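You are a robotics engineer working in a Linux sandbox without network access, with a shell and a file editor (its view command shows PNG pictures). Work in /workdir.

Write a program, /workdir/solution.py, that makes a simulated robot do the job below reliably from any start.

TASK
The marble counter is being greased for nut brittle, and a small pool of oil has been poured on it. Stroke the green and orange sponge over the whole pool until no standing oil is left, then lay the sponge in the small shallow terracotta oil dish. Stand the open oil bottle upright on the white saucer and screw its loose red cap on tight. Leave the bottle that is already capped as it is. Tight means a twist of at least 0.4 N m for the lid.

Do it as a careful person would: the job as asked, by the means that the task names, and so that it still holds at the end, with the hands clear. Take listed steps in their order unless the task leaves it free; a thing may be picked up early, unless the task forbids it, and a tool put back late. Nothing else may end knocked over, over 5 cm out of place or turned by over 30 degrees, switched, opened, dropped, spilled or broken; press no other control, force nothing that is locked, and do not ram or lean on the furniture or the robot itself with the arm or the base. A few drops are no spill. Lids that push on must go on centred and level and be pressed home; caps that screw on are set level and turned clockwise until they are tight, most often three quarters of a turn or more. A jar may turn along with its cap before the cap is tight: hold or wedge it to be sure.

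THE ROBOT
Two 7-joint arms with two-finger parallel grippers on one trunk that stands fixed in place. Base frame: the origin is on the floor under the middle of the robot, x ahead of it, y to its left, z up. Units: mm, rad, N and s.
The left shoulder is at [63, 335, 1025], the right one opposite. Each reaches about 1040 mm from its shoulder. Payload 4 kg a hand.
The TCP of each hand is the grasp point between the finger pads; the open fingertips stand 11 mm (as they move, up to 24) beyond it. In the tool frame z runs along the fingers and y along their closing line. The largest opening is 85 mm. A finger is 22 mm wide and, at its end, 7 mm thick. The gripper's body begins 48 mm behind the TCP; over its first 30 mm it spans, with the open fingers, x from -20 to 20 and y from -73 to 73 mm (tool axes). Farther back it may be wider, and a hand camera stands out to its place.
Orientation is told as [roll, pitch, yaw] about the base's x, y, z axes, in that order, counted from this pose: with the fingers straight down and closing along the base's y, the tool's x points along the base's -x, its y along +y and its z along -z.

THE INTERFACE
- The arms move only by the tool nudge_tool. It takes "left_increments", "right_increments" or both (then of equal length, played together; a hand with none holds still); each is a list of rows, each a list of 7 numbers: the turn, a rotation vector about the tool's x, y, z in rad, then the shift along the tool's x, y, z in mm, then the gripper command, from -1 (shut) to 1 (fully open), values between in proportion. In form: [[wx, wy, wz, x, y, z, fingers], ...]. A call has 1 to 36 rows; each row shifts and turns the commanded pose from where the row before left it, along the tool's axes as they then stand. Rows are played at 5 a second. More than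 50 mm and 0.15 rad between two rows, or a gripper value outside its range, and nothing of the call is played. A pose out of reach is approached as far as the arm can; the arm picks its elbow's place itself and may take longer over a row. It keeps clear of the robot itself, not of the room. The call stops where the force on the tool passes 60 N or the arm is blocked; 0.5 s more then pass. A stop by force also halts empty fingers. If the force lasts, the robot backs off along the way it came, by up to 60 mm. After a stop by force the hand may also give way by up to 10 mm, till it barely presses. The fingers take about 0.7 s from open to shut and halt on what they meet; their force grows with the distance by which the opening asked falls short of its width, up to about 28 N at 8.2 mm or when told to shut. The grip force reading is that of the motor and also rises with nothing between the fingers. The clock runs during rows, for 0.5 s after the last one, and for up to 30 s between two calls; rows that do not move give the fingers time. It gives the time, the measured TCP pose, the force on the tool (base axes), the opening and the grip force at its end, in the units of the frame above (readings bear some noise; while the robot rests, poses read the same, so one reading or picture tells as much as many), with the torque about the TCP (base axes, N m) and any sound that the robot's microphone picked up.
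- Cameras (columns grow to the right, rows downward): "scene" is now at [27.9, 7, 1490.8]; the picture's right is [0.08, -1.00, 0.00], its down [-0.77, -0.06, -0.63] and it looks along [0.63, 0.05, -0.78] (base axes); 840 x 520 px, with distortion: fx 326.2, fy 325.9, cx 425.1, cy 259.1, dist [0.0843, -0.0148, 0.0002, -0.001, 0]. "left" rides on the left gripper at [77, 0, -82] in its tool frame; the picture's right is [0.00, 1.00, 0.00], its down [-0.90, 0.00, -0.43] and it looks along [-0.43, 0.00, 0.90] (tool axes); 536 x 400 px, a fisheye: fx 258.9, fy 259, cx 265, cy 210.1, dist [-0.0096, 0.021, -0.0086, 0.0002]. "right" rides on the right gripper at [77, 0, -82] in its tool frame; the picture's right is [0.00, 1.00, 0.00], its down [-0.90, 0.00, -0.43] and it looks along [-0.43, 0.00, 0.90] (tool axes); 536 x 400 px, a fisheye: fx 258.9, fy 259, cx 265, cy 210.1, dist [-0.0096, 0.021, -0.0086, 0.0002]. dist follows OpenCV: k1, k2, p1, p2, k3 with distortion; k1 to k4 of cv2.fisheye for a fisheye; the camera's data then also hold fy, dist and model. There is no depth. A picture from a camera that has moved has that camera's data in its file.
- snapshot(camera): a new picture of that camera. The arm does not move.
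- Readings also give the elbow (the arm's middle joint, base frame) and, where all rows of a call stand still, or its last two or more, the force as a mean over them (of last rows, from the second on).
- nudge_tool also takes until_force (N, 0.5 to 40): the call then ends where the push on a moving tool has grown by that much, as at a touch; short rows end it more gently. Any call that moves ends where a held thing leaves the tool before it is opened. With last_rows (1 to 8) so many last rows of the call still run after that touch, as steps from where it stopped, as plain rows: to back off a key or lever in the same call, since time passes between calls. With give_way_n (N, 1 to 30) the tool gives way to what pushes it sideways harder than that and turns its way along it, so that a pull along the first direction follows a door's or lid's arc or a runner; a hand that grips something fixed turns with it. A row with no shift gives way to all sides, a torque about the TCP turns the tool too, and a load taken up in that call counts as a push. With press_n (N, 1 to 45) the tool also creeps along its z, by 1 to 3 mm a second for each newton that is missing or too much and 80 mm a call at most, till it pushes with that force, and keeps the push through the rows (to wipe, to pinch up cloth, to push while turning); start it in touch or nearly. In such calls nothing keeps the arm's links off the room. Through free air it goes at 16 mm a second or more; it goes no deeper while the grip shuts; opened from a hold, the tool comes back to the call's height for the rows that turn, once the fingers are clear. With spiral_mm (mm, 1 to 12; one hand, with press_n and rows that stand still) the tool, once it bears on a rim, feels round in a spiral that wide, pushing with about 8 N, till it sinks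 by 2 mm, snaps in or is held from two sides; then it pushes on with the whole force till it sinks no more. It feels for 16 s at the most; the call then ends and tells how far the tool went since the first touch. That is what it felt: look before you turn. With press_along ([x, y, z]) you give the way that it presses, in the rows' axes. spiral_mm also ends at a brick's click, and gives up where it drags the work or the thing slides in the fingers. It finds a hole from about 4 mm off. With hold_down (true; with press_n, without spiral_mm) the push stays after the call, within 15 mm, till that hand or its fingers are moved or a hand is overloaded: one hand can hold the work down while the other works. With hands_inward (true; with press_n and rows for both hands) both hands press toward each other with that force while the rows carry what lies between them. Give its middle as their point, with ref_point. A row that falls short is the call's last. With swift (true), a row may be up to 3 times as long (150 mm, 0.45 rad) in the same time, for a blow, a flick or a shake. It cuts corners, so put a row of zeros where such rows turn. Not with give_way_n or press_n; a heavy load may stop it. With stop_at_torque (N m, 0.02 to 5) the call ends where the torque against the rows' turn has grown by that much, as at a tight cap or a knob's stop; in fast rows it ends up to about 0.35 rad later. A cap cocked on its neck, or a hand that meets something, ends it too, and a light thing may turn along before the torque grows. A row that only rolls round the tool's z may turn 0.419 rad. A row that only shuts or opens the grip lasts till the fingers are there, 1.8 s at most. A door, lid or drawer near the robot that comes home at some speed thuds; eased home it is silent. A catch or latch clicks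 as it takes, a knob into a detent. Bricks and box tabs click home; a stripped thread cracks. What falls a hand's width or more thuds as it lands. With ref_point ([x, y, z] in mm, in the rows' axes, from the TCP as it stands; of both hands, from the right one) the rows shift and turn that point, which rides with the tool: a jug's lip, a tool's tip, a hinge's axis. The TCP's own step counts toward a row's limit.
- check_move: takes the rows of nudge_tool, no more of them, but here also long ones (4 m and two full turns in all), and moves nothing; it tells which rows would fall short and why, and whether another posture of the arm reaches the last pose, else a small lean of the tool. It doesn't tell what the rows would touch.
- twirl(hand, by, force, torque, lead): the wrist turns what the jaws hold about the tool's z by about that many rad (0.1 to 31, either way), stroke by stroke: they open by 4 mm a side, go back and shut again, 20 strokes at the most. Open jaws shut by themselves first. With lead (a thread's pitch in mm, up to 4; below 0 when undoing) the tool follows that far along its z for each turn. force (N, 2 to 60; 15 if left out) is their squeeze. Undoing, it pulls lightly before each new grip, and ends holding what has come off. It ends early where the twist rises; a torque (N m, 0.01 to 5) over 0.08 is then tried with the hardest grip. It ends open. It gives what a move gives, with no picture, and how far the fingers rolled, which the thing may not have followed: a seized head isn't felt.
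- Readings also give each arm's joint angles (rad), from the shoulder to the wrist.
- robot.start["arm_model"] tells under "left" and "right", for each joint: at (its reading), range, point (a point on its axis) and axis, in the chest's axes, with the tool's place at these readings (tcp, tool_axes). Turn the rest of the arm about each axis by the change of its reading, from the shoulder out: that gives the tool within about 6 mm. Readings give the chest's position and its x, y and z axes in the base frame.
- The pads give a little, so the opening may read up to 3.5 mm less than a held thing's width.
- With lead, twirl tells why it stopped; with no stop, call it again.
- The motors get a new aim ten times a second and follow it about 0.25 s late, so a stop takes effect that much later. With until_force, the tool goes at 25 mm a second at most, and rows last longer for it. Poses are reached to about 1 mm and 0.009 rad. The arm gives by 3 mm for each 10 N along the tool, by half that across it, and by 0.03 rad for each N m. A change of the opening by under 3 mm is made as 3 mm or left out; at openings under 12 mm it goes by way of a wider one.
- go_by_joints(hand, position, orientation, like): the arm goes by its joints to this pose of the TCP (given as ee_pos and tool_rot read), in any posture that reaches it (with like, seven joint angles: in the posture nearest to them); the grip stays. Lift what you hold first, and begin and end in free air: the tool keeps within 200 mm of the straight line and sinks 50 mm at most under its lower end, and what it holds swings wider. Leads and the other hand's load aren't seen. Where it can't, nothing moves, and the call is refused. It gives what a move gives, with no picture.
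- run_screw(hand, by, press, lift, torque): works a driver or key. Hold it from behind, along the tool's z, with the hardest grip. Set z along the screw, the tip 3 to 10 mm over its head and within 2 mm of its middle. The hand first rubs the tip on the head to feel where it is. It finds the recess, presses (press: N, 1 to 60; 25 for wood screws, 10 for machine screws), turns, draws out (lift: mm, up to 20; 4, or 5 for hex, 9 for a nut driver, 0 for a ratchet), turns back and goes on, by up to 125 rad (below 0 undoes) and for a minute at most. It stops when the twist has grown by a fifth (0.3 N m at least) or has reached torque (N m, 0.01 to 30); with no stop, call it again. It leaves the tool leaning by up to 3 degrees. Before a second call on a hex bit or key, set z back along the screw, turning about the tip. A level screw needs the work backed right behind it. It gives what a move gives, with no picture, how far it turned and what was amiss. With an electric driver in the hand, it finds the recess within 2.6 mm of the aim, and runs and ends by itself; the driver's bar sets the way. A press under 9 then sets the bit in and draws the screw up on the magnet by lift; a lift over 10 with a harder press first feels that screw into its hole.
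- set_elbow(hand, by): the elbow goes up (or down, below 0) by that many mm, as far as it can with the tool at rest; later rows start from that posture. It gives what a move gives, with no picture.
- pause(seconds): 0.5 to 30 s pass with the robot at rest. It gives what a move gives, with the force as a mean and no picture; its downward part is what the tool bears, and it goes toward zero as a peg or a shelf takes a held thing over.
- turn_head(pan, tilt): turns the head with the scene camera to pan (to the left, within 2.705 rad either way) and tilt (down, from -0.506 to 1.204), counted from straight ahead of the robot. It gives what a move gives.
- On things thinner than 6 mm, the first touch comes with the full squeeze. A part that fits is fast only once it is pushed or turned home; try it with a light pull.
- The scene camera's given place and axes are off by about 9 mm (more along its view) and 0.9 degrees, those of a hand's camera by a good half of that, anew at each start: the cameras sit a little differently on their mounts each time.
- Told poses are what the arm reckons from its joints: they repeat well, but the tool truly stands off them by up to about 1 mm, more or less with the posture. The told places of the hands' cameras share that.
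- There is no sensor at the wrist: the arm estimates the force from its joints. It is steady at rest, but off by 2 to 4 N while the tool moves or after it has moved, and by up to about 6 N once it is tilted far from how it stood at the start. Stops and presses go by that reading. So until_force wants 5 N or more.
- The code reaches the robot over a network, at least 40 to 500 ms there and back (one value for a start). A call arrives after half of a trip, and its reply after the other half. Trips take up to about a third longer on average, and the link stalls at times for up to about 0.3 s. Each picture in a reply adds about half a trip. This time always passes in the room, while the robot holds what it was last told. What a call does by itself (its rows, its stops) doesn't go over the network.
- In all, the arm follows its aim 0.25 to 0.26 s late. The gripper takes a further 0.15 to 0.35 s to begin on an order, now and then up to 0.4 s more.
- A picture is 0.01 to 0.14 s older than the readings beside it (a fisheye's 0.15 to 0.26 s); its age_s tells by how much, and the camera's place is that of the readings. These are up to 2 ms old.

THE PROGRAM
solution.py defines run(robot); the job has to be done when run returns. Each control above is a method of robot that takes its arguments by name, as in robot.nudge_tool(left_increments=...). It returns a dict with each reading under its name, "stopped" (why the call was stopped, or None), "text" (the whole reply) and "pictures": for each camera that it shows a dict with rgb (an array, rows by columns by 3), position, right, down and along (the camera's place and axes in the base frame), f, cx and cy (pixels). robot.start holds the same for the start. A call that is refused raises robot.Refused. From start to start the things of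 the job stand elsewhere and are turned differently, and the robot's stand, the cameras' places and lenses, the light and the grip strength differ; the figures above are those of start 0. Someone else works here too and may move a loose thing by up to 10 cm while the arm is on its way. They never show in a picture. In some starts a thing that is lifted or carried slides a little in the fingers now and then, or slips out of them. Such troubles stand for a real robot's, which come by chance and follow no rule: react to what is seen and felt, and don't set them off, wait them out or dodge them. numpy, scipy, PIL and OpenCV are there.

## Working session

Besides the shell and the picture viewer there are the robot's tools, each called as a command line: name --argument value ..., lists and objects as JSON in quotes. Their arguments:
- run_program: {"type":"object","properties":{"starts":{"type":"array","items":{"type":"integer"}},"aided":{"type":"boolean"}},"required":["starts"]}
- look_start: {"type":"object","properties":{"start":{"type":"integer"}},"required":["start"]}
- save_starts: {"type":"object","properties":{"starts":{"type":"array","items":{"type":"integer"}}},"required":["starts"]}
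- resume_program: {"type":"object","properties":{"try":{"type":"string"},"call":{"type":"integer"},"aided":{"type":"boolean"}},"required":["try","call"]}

Start 0 reads:
time: 0.0
left_ee_pos: [323.5, 192.0, 1239.0]
left_tool_rot: [0.0, 0.0, 0.0]
left_ft_force: [0.0, 0.0, 0.0]
left_torque: [0.0, 0.0, 0.0]
left_grip_width: 85.1
left_grip_force: 0.1
left_joint angles: [0.534, 0.0, 0.056, 1.239, 0.0, 1.904, 2.663]
left_elbow: [63.0, 335.1, 1446.1]
right_ee_pos: [354.7, -125.1, 1266.5]
right_tool_rot: [0.0, 0.0, -0.002]
right_ft_force: [0.0, 0.0, 0.0]
right_torque: [0.0, 0.0, 0.0]
right_grip_width: 85.1
right_grip_force: 0.1
right_joint angles: [0.492, 0.188, -0.161, 0.932, 0.033, 2.023, 2.505]
right_elbow: [131.0, -298.0, 1438.1]
chest position: [-0.0, 0.0, 1024.7]
chest axes: [[1.0, -0.0002, 0.0], [0.0002, 1.0, 0.0], [0.0, 0.0, 1.0]]
head pan, tilt: [0.084, 0.888]
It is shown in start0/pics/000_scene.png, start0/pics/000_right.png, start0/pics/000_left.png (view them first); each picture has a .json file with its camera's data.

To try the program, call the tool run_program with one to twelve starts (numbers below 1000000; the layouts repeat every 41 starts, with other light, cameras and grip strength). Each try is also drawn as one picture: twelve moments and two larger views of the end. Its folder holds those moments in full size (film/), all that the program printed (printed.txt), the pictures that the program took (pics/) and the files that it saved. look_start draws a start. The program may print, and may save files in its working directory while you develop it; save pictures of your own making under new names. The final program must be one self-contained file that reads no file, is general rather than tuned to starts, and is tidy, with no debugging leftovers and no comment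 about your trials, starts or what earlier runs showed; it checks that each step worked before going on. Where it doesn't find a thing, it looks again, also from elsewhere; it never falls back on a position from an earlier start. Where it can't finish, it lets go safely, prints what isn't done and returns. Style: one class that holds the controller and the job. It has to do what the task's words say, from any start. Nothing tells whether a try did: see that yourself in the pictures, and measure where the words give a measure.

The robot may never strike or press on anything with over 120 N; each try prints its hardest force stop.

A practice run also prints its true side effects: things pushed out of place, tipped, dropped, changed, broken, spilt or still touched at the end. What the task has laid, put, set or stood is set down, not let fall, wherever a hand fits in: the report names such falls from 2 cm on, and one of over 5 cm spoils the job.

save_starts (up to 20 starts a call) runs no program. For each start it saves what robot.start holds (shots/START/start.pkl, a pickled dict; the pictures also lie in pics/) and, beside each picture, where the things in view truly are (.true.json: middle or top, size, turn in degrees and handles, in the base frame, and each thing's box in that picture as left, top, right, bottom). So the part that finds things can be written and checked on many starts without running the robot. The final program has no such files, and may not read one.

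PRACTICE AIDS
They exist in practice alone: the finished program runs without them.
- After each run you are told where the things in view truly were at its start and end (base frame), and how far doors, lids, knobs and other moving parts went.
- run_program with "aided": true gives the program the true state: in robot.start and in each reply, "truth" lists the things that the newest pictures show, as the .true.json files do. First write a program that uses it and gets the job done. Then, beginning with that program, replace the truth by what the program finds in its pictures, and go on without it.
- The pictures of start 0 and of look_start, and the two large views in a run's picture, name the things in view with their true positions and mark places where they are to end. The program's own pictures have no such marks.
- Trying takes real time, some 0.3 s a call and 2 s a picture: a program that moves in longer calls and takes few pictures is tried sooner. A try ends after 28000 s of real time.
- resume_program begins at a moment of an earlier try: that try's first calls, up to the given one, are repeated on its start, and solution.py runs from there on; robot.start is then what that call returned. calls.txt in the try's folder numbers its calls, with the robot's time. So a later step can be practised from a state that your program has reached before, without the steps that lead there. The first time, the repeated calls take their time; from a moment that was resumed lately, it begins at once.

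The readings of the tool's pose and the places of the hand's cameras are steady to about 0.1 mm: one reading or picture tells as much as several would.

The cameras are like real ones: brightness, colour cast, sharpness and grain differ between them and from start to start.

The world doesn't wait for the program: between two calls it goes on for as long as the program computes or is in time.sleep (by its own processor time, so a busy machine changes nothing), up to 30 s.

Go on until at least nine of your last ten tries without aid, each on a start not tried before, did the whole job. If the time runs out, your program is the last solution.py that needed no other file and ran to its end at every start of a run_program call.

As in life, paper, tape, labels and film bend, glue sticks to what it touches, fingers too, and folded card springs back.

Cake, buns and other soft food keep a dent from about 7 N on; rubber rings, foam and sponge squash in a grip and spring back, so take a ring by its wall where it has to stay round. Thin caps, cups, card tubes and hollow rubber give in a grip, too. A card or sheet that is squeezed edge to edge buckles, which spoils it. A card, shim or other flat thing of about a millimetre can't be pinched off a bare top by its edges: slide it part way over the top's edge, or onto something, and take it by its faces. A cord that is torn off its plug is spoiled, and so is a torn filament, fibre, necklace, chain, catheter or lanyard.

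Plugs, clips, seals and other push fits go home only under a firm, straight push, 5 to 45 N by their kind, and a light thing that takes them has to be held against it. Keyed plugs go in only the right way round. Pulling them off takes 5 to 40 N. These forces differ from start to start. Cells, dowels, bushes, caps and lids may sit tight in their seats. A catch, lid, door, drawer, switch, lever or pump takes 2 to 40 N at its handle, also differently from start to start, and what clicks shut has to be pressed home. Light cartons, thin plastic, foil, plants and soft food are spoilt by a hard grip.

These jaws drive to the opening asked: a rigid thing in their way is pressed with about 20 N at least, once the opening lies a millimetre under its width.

```bash
cd /workdir; ls -laR . | head -50; for f in start0/pics/*.json; do echo $f; cat $f; echo; done; nproc; free -g; python3 -c "import numpy, scipy, cv2, PIL; print(numpy.__version__, scipy.__version__, cv2.__version__, PIL.__version__)"; python3 --version
```

```text
.:
total 16
drwxr-xr-x  4 agent agent 4096 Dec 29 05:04 .
drwxr-xr-x 22 root  root  4096 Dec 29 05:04 ..
drwxr-xr-x  2 agent agent 4096 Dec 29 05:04 pics
drwxr-xr-x  3 agent agent 4096 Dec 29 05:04 start0

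./pics:
total 8
drwxr-xr-x 2 agent agent 4096 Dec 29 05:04 .
drwxr-xr-x 4 agent agent 4096 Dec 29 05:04 ..

./start0:
total 12
drwxr-xr-x 3 agent agent 4096 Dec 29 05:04 .
drwxr-xr-x 4 agent agent 4096 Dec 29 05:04 ..
drwxr-xr-x 2 agent agent 4096 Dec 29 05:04 pics

./start0/pics:
total 1276
drwxr-xr-x 2 agent agent   4096 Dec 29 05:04 .
drwxr-xr-x 3 agent agent   4096 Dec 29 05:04 ..
-rw-r--r-- 1 agent agent    271 Jan  1  1970 000_left.json
-rw-r--r-- 1 agent agent 299519 Jan  1  1970 000_left.png
-rw-r--r-- 1 agent agent    271 Jan  1  1970 000_right.json
-rw-r--r-- 1 agent agent 298621 Jan  1  1970 000_right.png
-rw-r--r-- 1 agent agent    270 Jan  1  1970 000_scene.json
-rw-r--r-- 1 agent agent 681832 Jan  1  1970 000_scene.png
start0/pics/000_left.json
{"position": [246.6, 191.9, 1320.3], "right": [-0.0008, 1.0, -0.0008], "down": [0.9032, 0.0011, 0.4293], "along": [0.4293, -0.0004, -0.9032], "f": 258.9, "cx": 265.0, "cy": 210.1, "fy": 259.0, "dist": [-0.0096, 0.021, -0.0086, 0.0002], "model": "fisheye", "age_s": 0.208}
start0/pics/000_right.json
{"position": [277.5, -125.0, 1347.9], "right": [0.0002, 1.0, -0.0005], "down": [0.9031, 0.0001, 0.4295], "along": [0.4295, -0.0005, -0.9031], "f": 258.9, "cx": 265.0, "cy": 210.1, "fy": 259.0, "dist": [-0.0096, 0.021, -0.0086, 0.0002], "model": "fisheye", "age_s": 0.182}
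start0/pics/000_scene.json
{"position": [27.9, 7.0, 1490.8], "right": [0.083, -0.9966, 0.0], "down": [-0.7736, -0.0644, -0.6304], "along": [0.6283, 0.0523, -0.7762], "f": 326.2, "cx": 425.1, "cy": 259.1, "fy": 325.9, "dist": [0.0843, -0.0148, 0.0002, -0.001, 0], "model": "radial", "age_s": 0.021}
2
               total        used        free      shared  buff/cache   available
Mem:               3           0           3           0           0           3
Swap:              0           0           0
2.3.5 1.16.1 4.12.0 12.3.0
Python 3.13.15
```

View /workdir/start0/pics/000_scene.png

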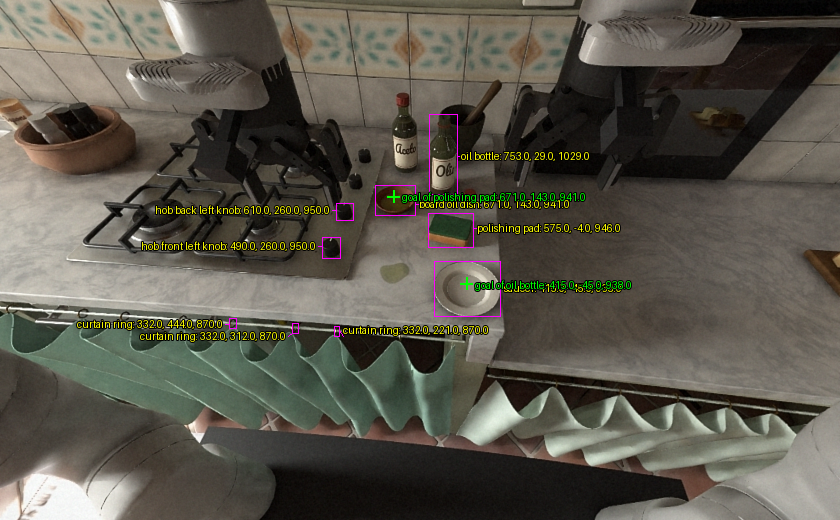

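View /workdir/start0/pics/000_right.png

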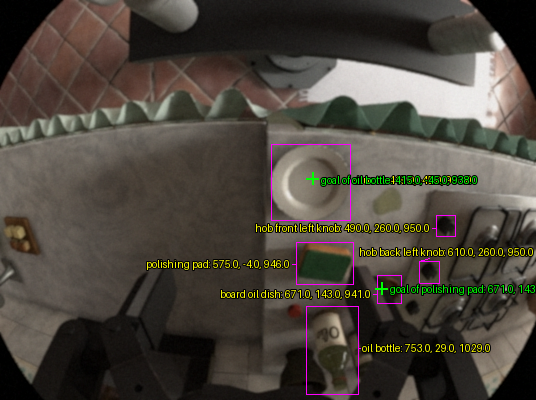

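View /workdir/start0/pics/000_left.png

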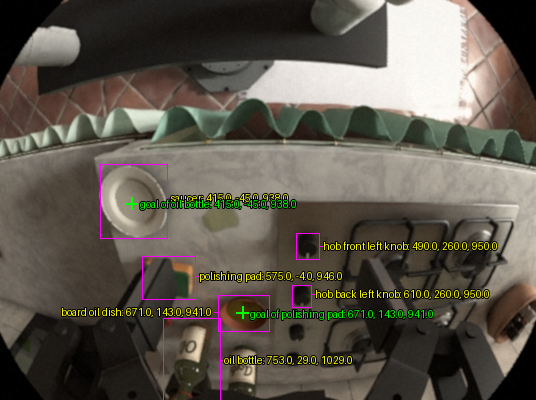

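save_starts --starts '[0,1,2,3,4,5,6,7,8,9,10,11,12,13,14,15,16,17,18,19]'

```text
shots/0: start.pkl, pics/000_scene.true.json, pics/000_right.true.json, pics/000_left.true.json
shots/1: start.pkl, pics/000_scene.true.json, pics/000_right.true.json, pics/000_left.true.json
shots/2: start.pkl, pics/000_scene.true.json, pics/000_right.true.json, pics/000_left.true.json
shots/3: start.pkl, pics/000_scene.true.json, pics/000_right.true.json, pics/000_left.true.json
shots/4: start.pkl, pics/000_scene.true.json, pics/000_right.true.json, pics/000_left.true.json
shots/5: start.pkl, pics/000_scene.true.json, pics/000_right.true.json, pics/000_left.true.json
shots/6: start.pkl, pics/000_scene.true.json, pics/000_right.true.json, pics/000_left.true.json
shots/7: start.pkl, pics/000_scene.true.json, pics/000_right.true.json, pics/000_left.true.json
shots/8: start.pkl, pics/000_scene.true.json, pics/000_right.true.json, pics/000_left.true.json
shots/9: start.pkl, pics/000_scene.true.json, pics/000_right.true.json, pics/000_left.true.json
shots/10: start.pkl, pics/000_scene.true.json, pics/000_right.true.json, pics/000_left.true.json
shots/11: start.pkl, pics/000_scene.true.json, pics/000_right.true.json, pics/000_left.true.json
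shots/12: start.pkl, pics/000_scene.true.json, pics/000_right.true.json, pics/000_left.true.json
shots/13: start.pkl, pics/000_scene.true.json, pics/000_right.true.json, pics/000_left.true.json
shots/14: start.pkl, pics/000_scene.true.json, pics/000_right.true.json, pics/000_left.true.json
shots/15: start.pkl, pics/000_scene.true.json, pics/000_right.true.json, pics/000_left.true.json
shots/16: start.pkl, pics/000_scene.true.json, pics/000_right.true.json, pics/000_left.true.json
shots/17: start.pkl, pics/000_scene.true.json, pics/000_right.true.json, pics/000_left.true.json
shots/18: start.pkl, pics/000_scene.true.json, pics/000_right.true.json, pics/000_left.true.json
shots/19: start.pkl, pics/000_scene.true.json, pics/000_right.true.json, pics/000_left.true.json
```

```bash
cd /workdir; ls -R shots/0; cat shots/0/pics/000_scene.true.json; echo; python3 -c "
import pickle, pprint
s=pickle.load(open('shots/0/start.pkl','rb'))
for k,v in s.items():
    if k=='pictures':
        for c,p in v.items():
            print(c,{a:(b if a!='rgb' else b.shape) for a,b in p.items()})
    else:
        print(k, ':', v)
"
```

```text
shots/0:
pics
start.pkl

shots/0/pics:
000_left.json
000_left.png
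000_left.true.json
000_right.json
000_right.png
000_right.true.json
000_scene.json
000_scene.png
000_scene.true.json
{"time_s": 0.0, "things": [{"name": "polishing pad", "centre": [575.0, -4.0, 946.0], "corners": [[613.0, 34.0, 933.0], [554.0, 45.0, 947.0], [537.0, -43.0, 959.0], [596.0, -54.0, 947.0]], "top_z": 962.0, "box": [428, 213, 473, 247]}, {"name": "board oil dish", "centre": [671.0, 143.0, 941.0], "size": [104.0, 104.0, 22.0], "yaw": 88.0, "tilt": 0, "foot_top_z": [930.0, 952.0], "box": [375, 185, 415, 215]}, {"name": "oil bottle", "centre": [753.0, 29.0, 1029.0], "size": [68.0, 68.0, 198.0], "yaw": -67.0, "tilt": 0, "foot_top_z": [930.0, 1128.0], "box": [429, 114, 457, 194]}, {"name": "saucer", "centre": [415.0, -45.0, 938.0], "size": [136.0, 136.0, 17.0], "yaw": -90.0, "tilt": 0, "foot_top_z": [930.0, 947.0], "box": [434, 261, 500, 316]}, {"name": "hob front left knob", "centre": [490.0, 260.0, 950.0], "handles": [[490.0, 260.0, 953.0]], "moves": "turns", "axis": [0.0, 0.0, -1.0], "pivot": [490.0, 260.0, 936.0], "now": 0.0, "shut_open": [0.0, 160.0], "box": [322, 237, 340, 258]}, {"name": "curtain ring", "centre": [332.0, 221.0, 870.0], "moves": "slides", "axis": [0.0, -1.0, 0.0], "now": 0.0, "shut_open": [0.0, 160.0], "box": [334, 326, 339, 336]}, {"name": "curtain ring", "centre": [332.0, 312.0, 870.0], "moves": "slides", "axis": [0.0, -1.0, 0.0], "now": 0.0, "shut_open": [0.0, 241.0], "box": [292, 323, 298, 333]}, {"name": "hob back left knob", "centre": [610.0, 260.0, 950.0], "handles": [[610.0, 260.0, 953.0]], "moves": "turns", "axis": [0.0, 0.0, -1.0], "pivot": [610.0, 260.0, 936.0], "now": 0.0, "shut_open": [0.0, 160.0], "box": [336, 203, 353, 220]}, {"name": "curtain ring", "centre": [332.0, 444.0, 870.0], "moves": "slides", "axis": [0.0, -1.0, 0.0],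 "now": 0.0, "shut_open": [0.0, 321.0], "box": [229, 318, 236, 328]}]}
stopped : None
text : time: 0.0
left_ee_pos: [323.5, 192.0, 1239.0]
left_tool_rot: [0.0, 0.0, 0.0]
left_ft_force: [0.0, 0.0, 0.0]
left_torque: [0.0, 0.0, 0.0]
left_grip_width: 85.1
left_grip_force: 0.1
left_joint angles: [0.534, 0.0, 0.056, 1.239, 0.0, 1.904, 2.663]
left_elbow: [63.0, 335.1, 1446.1]
right_ee_pos: [354.7, -125.1, 1266.5]
right_tool_rot: [0.0, 0.0, -0.002]
right_ft_force: [0.0, 0.0, 0.0]
right_torque: [0.0, 0.0, 0.0]
right_grip_width: 85.1
right_grip_force: 0.1
right_joint angles: [0.492, 0.188, -0.161, 0.932, 0.033, 2.023, 2.505]
right_elbow: [131.0, -298.0, 1438.1]
chest position: [-0.0, 0.0, 1024.7]
chest axes: [[1.0, -0.0002, 0.0], [0.0002, 1.0, 0.0], [0.0, 0.0, 1.0]]
head pan, tilt: [0.084, 0.888]
time : 0.0
left_ee_pos : [323.5, 192.0, 1239.0]
left_tool_rot : [0.0, 0.0, 0.0]
left_ft_force : [0.0, 0.0, 0.0]
left_torque : [0.0, 0.0, 0.0]
left_grip_width : 85.1
left_grip_force : 0.1
left_joint angles : [0.534, 0.0, 0.056, 1.239, 0.0, 1.904, 2.663]
left_elbow : [63.0, 335.1, 1446.1]
right_ee_pos : [354.7, -125.1, 1266.5]
right_tool_rot : [0.0, 0.0, -0.002]
right_ft_force : [0.0, 0.0, 0.0]
right_torque : [0.0, 0.0, 0.0]
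right_grip_width : 85.1
right_grip_force : 0.1
right_joint angles : [0.492, 0.188, -0.161, 0.932, 0.033, 2.023, 2.505]
right_elbow : [131.0, -298.0, 1438.1]
chest position : [-0.0, 0.0, 1024.7]
chest axes : [[1.0, -0.0002, 0.0], [0.0002, 1.0, 0.0], [0.0, 0.0, 1.0]]
head pan, tilt : [0.084, 0.888]
scene {'position': array([  27.9,    7. , 1490.8]), 'right': array([ 0.083 , -0.9966,  0.    ]), 'down': array([-0.7736, -0.0644, -0.6304]), 'along': array([ 0.6283,  0.0523, -0.7762]), 'f': 326.2, 'cx': 425.1, 'cy': 259.1, 'fy': 325.9, 'dist': array([ 0.0843, -0.0148,  0.0002, -0.001 ,  0.    ]), 'model': 'radial', 'age_s': 0.021, 'rgb': (520, 840, 3)}
right {'position': array([ 277.5, -125. , 1347.9]), 'right': array([ 2.e-04,  1.e+00, -5.e-04]), 'down': array([9.031e-01, 1.000e-04, 4.295e-01]), 'along': array([ 4.295e-01, -5.000e-04, -9.031e-01]), 'f': 258.9, 'cx': 265.0, 'cy': 210.1, 'fy': 259.0, 'dist': array([-0.0096,  0.021 , -0.0086,  0.0002]), 'model': 'fisheye', 'age_s': 0.182, 'rgb': (400, 536, 3)}
left {'position': array([ 246.6,  191.9, 1320.3]), 'right': array([-8.e-04,  1.e+00, -8.e-04]), 'down': array([0.9032, 0.0011, 0.4293]), 'along': array([ 4.293e-01, -4.000e-04, -9.032e-01]), 'f': 258.9, 'cx': 265.0, 'cy': 210.1, 'fy': 259.0, 'dist': array([-0.0096,  0.021 , -0.0086,  0.0002]), 'model': 'fisheye', 'age_s': 0.208, 'rgb': (400, 536, 3)}
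arm_model : {'left': {'at': [0.53459, -0.00087, 0.05672, 1.23849, 0.0, 1.90433, 2.6639], 'range': [[-3.05433, 3.05433], [-2.19911, 2.19911], [-3.05433, 3.05433], [0.03491, 2.53073], [-3.05433, 3.05433], [-2.04204, 2.04204], [-3.05433, 3.05433]], 'point': [[60.0, 330.0, -128.4], [62.7, 334.6, 0.0], [65.8, 340.2, 210.4], [62.7, 334.6, 420.8], [234.7, 238.4, 488.9], [323.5, 192.2, 523.6], [323.4, 192.1, 356.1]], 'axis': [[0.0, 0.0, -1.0], [0.5095, 0.8605, 0.0], [-0.0007, 0.0004, 1.0], [0.4599, 0.888, 0.0], [0.8392, -0.4346, 0.3271], [0.4599, 0.888, 0.0], [-0.0002, 0.0001, -1.0]], 'slides': [False, False, False, False, False, False, False], 'tcp': [323.4, 192.1, 214.1], 'tool_axes': [[-1.0, 0.0002, 0.0002], [0.0002, 1.0, 0.0001], [-0.0002, 0.0001, -1.0]]}, 'right': {'at': [0.49183, 0.18797, -0.16005, 0.9327, 0.03264, 2.02284, 2.50525], 'range': [[-3.05433, 3.05433], [-2.19911, 2.19911], [-3.05433, 3.05433], [0.03491, 2.53073], [-3.05433, 3.05433], [-2.04204, 2.04204], [-3.05433, 3.05433]], 'point': [[60.0, -330.0, -128.4], [62.5, -334.7, 0.0], [100.2, -321.8, 206.7], [131.0, -298.1, 413.5], [278.1, -181.9, 504.8], [354.7, -125.3, 551.1], [354.6, -125.1, 383.7]], 'axis': [[0.0, 0.0, 1.0], [-0.4723, 0.8814, 0.0], [-0.1647, -0.0883, -0.9824], [-0.6042, 0.7963, 0.0298], [-0.7243, -0.5333, -0.437], [-0.5931, 0.8052, 0.0004], [0.0, -0.0004, 1.0]], 'slides': [False, False, False, False, False, False, False], 'tcp': [354.6, -125.0, 241.6], 'tool_axes': [[-1.0, 0.0015, 0.0], [0.0015, 1.0, 0.0004], [0.0, 0.0004, -1.0]]}}
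```

save_starts --starts '[20,21,22,23,24,25,26,27,28,29]'

```text
shots/20: start.pkl, pics/000_scene.true.json, pics/000_right.true.json, pics/000_left.true.json
shots/21: start.pkl, pics/000_scene.true.json, pics/000_right.true.json, pics/000_left.true.json
shots/22: start.pkl, pics/000_scene.true.json, pics/000_right.true.json, pics/000_left.true.json
shots/23: start.pkl, pics/000_scene.true.json, pics/000_right.true.json, pics/000_left.true.json
shots/24: start.pkl, pics/000_scene.true.json, pics/000_right.true.json, pics/000_left.true.json
shots/25: start.pkl, pics/000_scene.true.json, pics/000_right.true.json, pics/000_left.true.json
shots/26: start.pkl, pics/000_scene.true.json, pics/000_right.true.json, pics/000_left.true.json
shots/27: start.pkl, pics/000_scene.true.json, pics/000_right.true.json, pics/000_left.true.json
shots/28: start.pkl, pics/000_scene.true.json, pics/000_right.true.json, pics/000_left.true.json
shots/29: start.pkl, pics/000_scene.true.json, pics/000_right.true.json, pics/000_left.true.json
```

```bash
cd /workdir; mkdir -p dev; cat > dev/show.py <<'E'
import pickle, json, glob, numpy as np, cv2, sys
def load(i):
    return pickle.load(open(f'/workdir/shots/{i}/start.pkl','rb'))
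for i in range(20):
    s=load(i)
    T={}
    for c in ['scene','left','right']:
        for t in json.load(open(f'/workdir/shots/{i}/pics/000_{c}.true.json'))['things']:
            T.setdefault(t['name'],t)
    print(i, s['chest position'], s['head pan, tilt'], s['left_ee_pos'], s['right_ee_pos'])
    for n,t in T.items():
        if 'curtain' in n: continue
        print('    ',n,t['centre'],t.get('size'),t.get('yaw'),t.get('foot_top_z'),t.get('corners'),t.get('top_z'))
E
python3 dev/show.py
```

```text
0 [-0.0, 0.0, 1024.7] [0.084, 0.888] [323.5, 192.0, 1239.0] [354.7, -125.1, 1266.5]
     polishing pad [575.0, -4.0, 946.0] None None None [[613.0, 34.0, 933.0], [554.0, 45.0, 947.0], [537.0, -43.0, 959.0], [596.0, -54.0, 947.0]] 962.0
     board oil dish [671.0, 143.0, 941.0] [104.0, 104.0, 22.0] 88.0 [930.0, 952.0] None None
     oil bottle [753.0, 29.0, 1029.0] [68.0, 68.0, 198.0] -67.0 [930.0, 1128.0] None None
     saucer [415.0, -45.0, 938.0] [136.0, 136.0, 17.0] -90.0 [930.0, 947.0] None None
     hob front left knob [490.0, 260.0, 950.0] None None None None None
     hob back left knob [610.0, 260.0, 950.0] None None None None None
1 [-0.1, -0.0, 1024.7] [-0.417, 0.934] [343.2, 153.6, 1239.2] [328.3, -183.2, 1238.8]
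     polishing pad [423.0, -107.0, 946.0] None None None [[460.0, -68.0, 959.0], [401.0, -58.0, 933.0], [386.0, -146.0, 933.0], [445.0, -156.0, 947.0]] 962.0
     board oil dish [599.0, -5.0, 941.0] [104.0, 104.0, 22.0] -112.0 [930.0, 952.0] None None
     oil bottle [830.0, 12.0, 1029.0] [68.0, 68.0, 198.0] 178.0 [930.0, 1128.0] None None
     saucer [287.0, -145.0, 938.0] [136.0, 136.0, 17.0] -79.0 [930.0, 947.0] None None
     hob front left knob [390.0, 160.0, 950.0] None None None None None
     hob back left knob [510.0, 160.0, 950.0] None None None None None
     hob back right knob [630.0, 160.0, 950.0] None None None None None
     lid [620.0, -150.0, 938.0] [32.0, 32.0, 16.0] -90.0 [930.0, 946.0] None None
2 [0.1, -0.0, 1024.7] [0.0, 0.826] [349.6, 139.5, 1239.1] [349.8, -139.1, 1239.0]
     polishing pad [540.0, -40.0, 946.0] None None None [[570.0, -85.0, 933.0], [570.0, 5.0, 933.0], [510.0, 5.0, 933.0], [510.0, -85.0, 959.0]] 962.0
     board oil dish [553.0, 80.0, 941.0] [104.0, 104.0, 22.0] -89.0 [930.0, 952.0] None None
     oil bottle [896.0, 114.0, 1029.0] [68.0, 68.0, 198.0] 11.0 [930.0, 1128.0] None None
     saucer [383.0, -45.0, 938.0] [136.0, 136.0, 17.0] 118.0 [930.0, 947.0] None None
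     hob front left knob [440.0, 260.0, 950.0] None None None None None
     hob back left knob [560.0, 260.0, 950.0] None None None None None
     lid [670.0, -50.0, 938.0] [32.0, 32.0, 16.0] -90.0 [930.0, 946.0] None None
3 [0.1, 0.1, 1024.9] [-0.218, 0.857] [360.8, 107.5, 1239.2] [336.4, -168.4, 1239.0]
     polishing pad [617.0, -121.0, 946.0] None None None [[671.0, -124.0, 947.0], [640.0, -72.0, 933.0], [563.0, -118.0, 933.0], [594.0, -170.0, 933.0]] 962.0
     board oil dish [572.0, 59.0, 941.0] [104.0, 104.0, 22.0] -169.0 [930.0, 952.0] None None
     oil bottle [774.0, -17.0, 1029.0] [68.0, 68.0, 198.0] 156.0 [930.0, 1128.0] None None
     saucer [385.0, -109.0, 938.0] [136.0, 136.0, 17.0] 8.0 [930.0, 947.0] None None
     hob front left knob [490.0, 210.0, 950.0] None None None None None
     hob back left knob [610.0, 210.0, 950.0] None None None None None
4 [-0.0, 0.1, 1024.9] [-0.227, 0.717] [345.5, 148.0, 1239.2] [350.1, -138.1, 1239.0]
     polishing pad [562.0, -131.0, 946.0] None None None [[603.0, -96.0, 959.0], [546.0, -80.0, 933.0], [521.0, -166.0, 933.0], [578.0, -182.0, 947.0]] 962.0
     board oil dish [544.0, 7.0, 941.0] [104.0, 104.0, 22.0] -4.0 [930.0, 952.0] None None
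     oil bottle [938.0, 53.0, 1029.0] [68.0, 68.0, 198.0] -44.0 [930.0, 1128.0] None None
     saucer [365.0, -145.0, 938.0] [136.0, 136.0, 17.0] -90.0 [930.0, 947.0] None None
     hob front left knob [440.0, 160.0, 950.0] None None None None None
     hob back left knob [560.0, 160.0, 950.0] None None None None None
     lid [670.0, -150.0, 938.0] [32.0, 32.0, 16.0] -90.0 [930.0, 946.0] None None
     hob back right knob [680.0, 160.0, 950.0] None None None None None
5 [0.0, -0.1, 1024.8] [-0.22, 0.752] [363.6, 96.4, 1238.7] [335.7, -170.9, 1265.1]
     polishing pad [523.0, -123.0, 946.0] None None None [[570.0, -149.0, 959.0], [565.0, -89.0, 933.0], [475.0, -98.0, 933.0], [481.0, -157.0, 947.0]] 962.0
     board oil dish [568.0, 2.0, 941.0] [104.0, 104.0, 22.0] -99.0 [930.0, 952.0] None None
     oil bottle [862.0, 49.0, 1029.0] [68.0, 68.0, 198.0] -100.0 [930.0, 1128.0] None None
     saucer [348.0, -136.0, 938.0] [136.0, 136.0, 17.0] 78.0 [930.0, 947.0] None None
     hob front left knob [390.0, 160.0, 950.0] None None None None None
     hob back left knob [510.0, 160.0, 950.0] None None None None None
     lid [737.0, 36.0, 1123.0] [32.0, 32.0, 16.0] -80.0 [1115.0, 1131.0] None None
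     hob back right knob [630.0, 160.0, 950.0] None None None None None
     vinegar bottle [737.0, 36.0, 1029.0] [68.0, 68.0, 198.0] -80.0 [930.0, 1128.0] None None
6 [0.1, -0.0, 1025.0] [0.047, 0.705] [313.5, 207.6, 1270.1] [359.8, -108.4, 1239.5]
     polishing pad [619.0, -45.0, 946.0] None None None [[671.0, -59.0, 933.0], [652.0, -2.0, 933.0], [567.0, -31.0, 947.0], [586.0, -88.0, 933.0]] 962.0
     board oil dish [581.0, 136.0, 941.0] [104.0, 104.0, 22.0] 65.0 [930.0, 952.0] None None
     oil bottle [743.0, 110.0, 1029.0] [68.0, 68.0, 198.0] -5.0 [930.0, 1128.0] None None
     saucer [415.0, -45.0, 938.0] [136.0, 136.0, 17.0] -90.0 [930.0, 947.0] None None
     hob front left knob [490.0, 260.0, 950.0] None None None None None
     hob back left knob [610.0, 260.0, 950.0] None None None None None
7 [0.1, -0.1, 1024.7] [0.089, 0.674] [365.5, 89.4, 1238.5] [327.1, -185.7, 1239.1]
     polishing pad [554.0, -126.0, 946.0] None None None [[595.0, -92.0, 959.0], [538.0, -75.0, 947.0], [513.0, -161.0, 933.0], [570.0, -178.0, 947.0]] 962.0
     board oil dish [676.0, 55.0, 941.0] [104.0, 104.0, 22.0] 177.0 [930.0, 952.0] None None
     oil bottle [794.0, -82.0, 1029.0] [68.0, 68.0, 198.0] -82.0 [930.0, 1128.0] None None
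     saucer [407.0, -137.0, 938.0] [136.0, 136.0, 17.0] -164.0 [930.0, 947.0] None None
     hob front left knob [490.0, 160.0, 950.0] None None None None None
     hob back left knob [610.0, 160.0, 950.0] None None None None None
8 [-0.1, -0.1, 1024.8] [-0.08, 0.651] [364.8, 93.2, 1238.0] [313.7, -208.4, 1237.5]
     polishing pad [573.0, -122.0, 946.0] None None None [[611.0, -160.0, 933.0], [593.0, -72.0, 959.0], [535.0, -84.0, 933.0], [553.0, -172.0, 933.0]] 962.0
     board oil dish [695.0, -62.0, 941.0] [104.0, 104.0, 22.0] -178.0 [930.0, 952.0] None None
     oil bottle [805.0, -50.0, 1029.0] [68.0, 68.0, 198.0] -95.0 [930.0, 1128.0] None None
     saucer [391.0, -153.0, 938.0] [136.0, 136.0, 17.0] 3.0 [930.0, 947.0] None None
     hob front left knob [490.0, 160.0, 950.0] None None None None None
     hob back left knob [610.0, 160.0, 950.0] None None None None None
9 [0.1, -0.1, 1024.8] [0.129, 0.773] [344.6, 150.6, 1239.0] [362.5, -99.7, 1239.4]
     polishing pad [542.0, -124.0, 946.0] None None None [[596.0, -120.0, 959.0], [559.0, -73.0, 933.0], [488.0, -128.0, 933.0], [525.0, -175.0, 947.0]] 962.0
     board oil dish [624.0, 55.0, 941.0] [104.0, 104.0, 22.0] 130.0 [930.0, 952.0] None None
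     oil bottle [912.0, 132.0, 1029.0] [68.0, 68.0, 198.0] 146.0 [930.0, 1128.0] None None
     saucer [372.0, -108.0, 938.0] [136.0, 136.0, 17.0] -87.0 [930.0, 947.0] None None
     hob front left knob [440.0, 210.0, 950.0] None None None None None
     hob back left knob [560.0, 210.0, 950.0] None None None None None
     lid [670.0, -100.0, 938.0] [32.0, 32.0, 16.0] -90.0 [930.0, 946.0] None None
     hob back right knob [680.0, 210.0, 950.0] None None None None None
10 [-0.3, -0.1, 1024.6] [0.052, 0.719] [324.4, 190.4, 1238.8] [350.9, -135.4, 1239.2]
     polishing pad [600.0, -64.0, 946.0] None None None [[646.0, -92.0, 933.0], [644.0, -33.0, 947.0], [554.0, -36.0, 959.0], [556.0, -96.0, 933.0]] 962.0
     board oil dish [589.0, 49.0, 941.0] [104.0, 104.0, 22.0] 178.0 [930.0, 952.0] None None
     oil bottle [739.0, 123.0, 1029.0] [68.0, 68.0, 198.0] 8.0 [930.0, 1128.0] None None
     saucer [467.0, -98.0, 938.0] [136.0, 136.0, 17.0] 179.0 [930.0, 947.0] None None
     hob front left knob [490.0, 210.0, 950.0] None None None None None
     hob back left knob [610.0, 210.0, 950.0] None None None None None
11 [-0.0, -0.1, 1024.9] [-0.323, 0.923] [341.3, 158.4, 1238.8] [327.7, -185.0, 1261.8]
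     polishing pad [477.0, -8.0, 946.0] None None None [[525.0, -32.0, 959.0], [518.0, 27.0, 947.0], [429.0, 16.0, 933.0], [437.0, -44.0, 947.0]] 962.0
     board oil dish [480.0, 111.0, 941.0] [104.0, 104.0, 22.0] 19.0 [930.0, 952.0] None None
     oil bottle [685.0, -20.0, 1029.0] [68.0, 68.0, 198.0] -26.0 [930.0, 1128.0] None None
     saucer [315.0, -95.0, 938.0] [136.0, 136.0, 17.0] -90.0 [930.0, 947.0] None None
     hob front left knob [390.0, 210.0, 950.0] None None None None None
     hob back left knob [510.0, 210.0, 950.0] None None None None None
     hob back right knob [630.0, 210.0, 950.0] None None None None None
     lid [737.0, 86.0, 1123.0] [32.0, 32.0, 16.0] -80.0 [1115.0, 1131.0] None None
12 [-0.2, -0.1, 1024.9] [-0.124, 0.845] [340.6, 159.5, 1238.9] [364.1, -97.1, 1239.2]
     polishing pad [563.0, -51.0, 946.0] None None None [[595.0, -94.0, 933.0], [591.0, -5.0, 959.0], [531.0, -8.0, 933.0], [535.0, -97.0, 933.0]] 962.0
     board oil dish [659.0, 89.0, 941.0] [104.0, 104.0, 22.0] 172.0 [930.0, 952.0] None None
     oil bottle [929.0, 108.0, 1029.0] [68.0, 68.0, 198.0] -177.0 [930.0, 1128.0] None None
     saucer [350.0, -50.0, 938.0] [136.0, 136.0, 17.0] 163.0 [930.0, 947.0] None None
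     hob front left knob [440.0, 260.0, 950.0] None None None None None
     hob back left knob [560.0, 260.0, 950.0] None None None None None
     lid [670.0, -50.0, 938.0] [32.0, 32.0, 16.0] -90.0 [930.0, 946.0] None None
13 [-0.1, 0.0, 1024.7] [-0.3, 0.792] [349.1, 140.4, 1239.4] [354.2, -126.9, 1239.2]
     polishing pad [552.0, -110.0, 946.0] None None None [[604.0, -95.0, 933.0], [558.0, -57.0, 947.0], [500.0, -125.0, 959.0], [546.0, -164.0, 947.0]] 962.0
     board oil dish [623.0, 78.0, 941.0] [104.0, 104.0, 22.0] -97.0 [930.0, 952.0] None None
     oil bottle [960.0, 60.0, 1029.0] [68.0, 68.0, 198.0] 121.0 [930.0, 1128.0] None None
     saucer [398.0, -79.0, 938.0] [136.0, 136.0, 17.0] 6.0 [930.0, 947.0] None None
     hob front left knob [440.0, 210.0, 950.0] None None None None None
     hob back left knob [560.0, 210.0, 950.0] None None None None None
     lid [670.0, -100.0, 938.0] [32.0, 32.0, 16.0] -90.0 [930.0, 946.0] None None
     hob back right knob [680.0, 210.0, 950.0] None None None None None
14 [0.1, -0.2, 1024.8] [-0.225, 0.826] [350.5, 137.2, 1239.1] [316.1, -203.8, 1238.8]
     polishing pad [516.0, -130.0, 946.0] None None None [[562.0, -158.0, 933.0], [524.0, -77.0, 933.0], [470.0, -103.0, 947.0], [508.0, -183.0, 959.0]] 962.0
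     board oil dish [586.0, 54.0, 941.0] [104.0, 104.0, 22.0] 48.0 [930.0, 952.0] None None
     oil bottle [746.0, -76.0, 1029.0] [68.0, 68.0, 198.0] 138.0 [930.0, 1128.0] None None
     saucer [346.0, -106.0, 938.0] [136.0, 136.0, 17.0] 17.0 [930.0, 947.0] None None
     hob front left knob [440.0, 210.0, 950.0] None None None None None
     hob back left knob [560.0, 210.0, 950.0] None None None None None
     hob back right knob [680.0, 210.0, 950.0] None None None None None
15 [-0.1, -0.0, 1024.7] [0.052, 0.801] [351.9, 133.6, 1238.4] [341.1, -157.2, 1238.8]
     polishing pad [490.0, -140.0, 946.0] None None None [[520.0, -185.0, 933.0], [520.0, -95.0, 933.0], [460.0, -95.0, 933.0], [460.0, -185.0, 959.0]] 962.0
     board oil dish [545.0, -6.0, 941.0] [104.0, 104.0, 22.0] 151.0 [930.0, 952.0] None None
     oil bottle [880.0, 56.0, 1029.0] [68.0, 68.0, 198.0] -42.0 [930.0, 1128.0] None None
     saucer [342.0, -141.0, 938.0] [136.0, 136.0, 17.0] 107.0 [930.0, 947.0] None None
     hob front left knob [390.0, 160.0, 950.0] None None None None None
     hob back left knob [510.0, 160.0, 950.0] None None None None None
     hob back right knob [630.0, 160.0, 950.0] None None None None None
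     lid [620.0, -150.0, 938.0] [32.0, 32.0, 16.0] -90.0 [930.0, 946.0] None None
16 [-0.0, 0.2, 1024.9] [-0.003, 0.733] [356.4, 118.9, 1239.6] [344.5, -149.5, 1239.3]
     polishing pad [563.0, -93.0, 946.0] None None None [[613.0, -73.0, 933.0], [525.0, -54.0, 947.0], [513.0, -113.0, 933.0], [601.0, -132.0, 933.0]] 962.0
     board oil dish [564.0, 55.0, 941.0] [104.0, 104.0, 22.0] -78.0 [930.0, 952.0] None None
     oil bottle [696.0, -9.0, 1029.0] [68.0, 68.0, 198.0] 75.0 [930.0, 1128.0] None None
     saucer [365.0, -95.0, 938.0] [136.0, 136.0, 17.0] -90.0 [930.0, 947.0] None None
     hob front left knob [440.0, 210.0, 950.0] None None None None None
     hob back left knob [560.0, 210.0, 950.0] None None None None None
     hob back right knob [680.0, 210.0, 950.0] None None None None None
     lid [670.0, -100.0, 938.0] [32.0, 32.0, 16.0] -90.0 [930.0, 946.0] None None
17 [0.1, 0.1, 1024.9] [-0.176, 0.768] [363.7, 95.3, 1239.3] [333.9, -173.2, 1238.8]
     polishing pad [625.0, -125.0, 946.0] None None None [[677.0, -113.0, 959.0], [634.0, -72.0, 933.0], [573.0, -137.0, 933.0], [616.0, -178.0, 947.0]] 962.0
     board oil dish [669.0, 49.0, 941.0] [104.0, 104.0, 22.0] 7.0 [930.0, 952.0] None None
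     oil bottle [811.0, -111.0, 1029.0] [68.0, 68.0, 198.0] 170.0 [930.0, 1128.0] None None
     saucer [478.0, -110.0, 938.0] [136.0, 136.0, 17.0] 171.0 [930.0, 947.0] None None
     hob front left knob [490.0, 210.0, 950.0] None None None None None
     hob back left knob [610.0, 210.0, 950.0] None None None None None
18 [0.2, 0.2, 1024.8] [0.134, 0.806] [351.7, 133.5, 1239.4] [364.0, -95.0, 1239.0]
     polishing pad [463.0, -70.0, 946.0] None None None [[514.0, -86.0, 933.0], [498.0, -29.0, 933.0], [412.0, -54.0, 947.0], [428.0, -111.0, 933.0]] 962.0
     board oil dish [551.0, 95.0, 941.0] [104.0, 104.0, 22.0] -3.0 [930.0, 952.0] None None
     oil bottle [876.0, 123.0, 1029.0] [68.0, 68.0, 198.0] 145.0 [930.0, 1128.0] None None
     saucer [315.0, -95.0, 938.0] [136.0, 136.0, 17.0] -90.0 [930.0, 947.0] None None
     hob front left knob [390.0, 210.0, 950.0] None None None None None
     hob back left knob [510.0, 210.0, 950.0] None None None None None
     lid [620.0, -100.0, 938.0] [32.0, 32.0, 16.0] -90.0 [930.0, 946.0] None None
     hob back right knob [630.0, 210.0, 950.0] None None None None None
19 [-0.0, -0.0, 1024.9] [-0.187, 0.71] [347.7, 143.2, 1239.2] [347.9, -143.0, 1238.1]
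     polishing pad [515.0, -100.0, 946.0] None None None [[569.0, -104.0, 933.0], [539.0, -52.0, 933.0], [461.0, -96.0, 959.0], [491.0, -148.0, 933.0]] 962.0
     board oil dish [660.0, 10.0, 941.0] [104.0, 104.0, 22.0] -156.0 [930.0, 952.0] None None
     oil bottle [934.0, 64.0, 1029.0] [68.0, 68.0, 198.0] -24.0 [930.0, 1128.0] None None
     saucer [365.0, -145.0, 938.0] [136.0, 136.0, 17.0] -90.0 [930.0, 947.0] None None
     hob front left knob [440.0, 160.0, 950.0] None None None None None
     hob back left knob [560.0, 160.0, 950.0] None None None None None
     lid [670.0, -150.0, 938.0] [32.0, 32.0, 16.0] -90.0 [930.0, 946.0] None None
     hob back right knob [680.0, 160.0, 950.0] None None None None None
```

```bash
cd /workdir; cat > dev/geo.py <<'E'
import pickle, json, numpy as np, cv2
def load(i):
    return pickle.load(open(f'/workdir/shots/{i}/start.pkl','rb'))
def truth(i):
    T={}
    for c in ['scene','left','right']:
        for t in json.load(open(f'/workdir/shots/{i}/pics/000_{c}.true.json'))['things']:
            T.setdefault(t['name'],t)
    return T
def project(p,P):
    P=np.asarray(P,float); R=np.array([p['right'],p['down'],p['along']],float)
    c=(P-np.array(p['position']))@R.T
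    d=p['dist']
    if p['model']=='fisheye':
        r=np.hypot(c[...,0],c[...,1])+1e-9; th=np.arctan2(r,c[...,2])
        td=th*(1+d[0]*th**2+d[1]*th**4+d[2]*th**6+d[3]*th**8)
        x=c[...,0]/r*td; y=c[...,1]/r*td
    else:
        a=c[...,0]/c[...,2]; b=c[...,1]/c[...,2]; r2=a*a+b*b
        k=1+d[0]*r2+d[1]*r2**2+d[4]*r2**3
        x=a*k+2*d[2]*a*b+d[3]*(r2+2*a*a); y=b*k+d[2]*(r2+2*b*b)+2*d[3]*a*b
    return np.stack([p['f']*x+p['cx'],p['fy']*y+p['cy']],-1)
def tile(ims,n):
    h=max(i.shape[0] for i in ims); w=max(i.shape[1] for i in ims)
    rows=-(-len(ims)//n)
    o=np.zeros((rows*h,n*w,3),np.uint8)
    for k,i in enumerate(ims):
        o[k//n*h:k//n*h+i.shape[0],k%n*w:k%n*w+i.shape[1]]=i
    return o
def save(n,rgb): cv2.imwrite(n,rgb[...,::-1])
E
cd dev; python3 -c "
from geo import *
for g in range(2):
  ims=[]
  for i in range(g*12,g*12+12):
    s=load(i);T=truth(i);p=s['pictures']['scene']
    c=project(p,np.array(T['polishing pad']['centre'])+[50,50,0]).astype(int)
    im=p['rgb'][max(0,c[1]-120):c[1]+120,c[0]-110:c[0]+110]
    im=cv2.resize(im,None,fx=2,fy=2,interpolation=cv2.INTER_CUBIC)
    cv2.putText(im,str(i),(5,25),0,0.8,(255,255,0),2)
    ims.append(im)
  save(f'/tmp/m{g}.png',tile(ims,4))
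"
```

```text
(no output)
```

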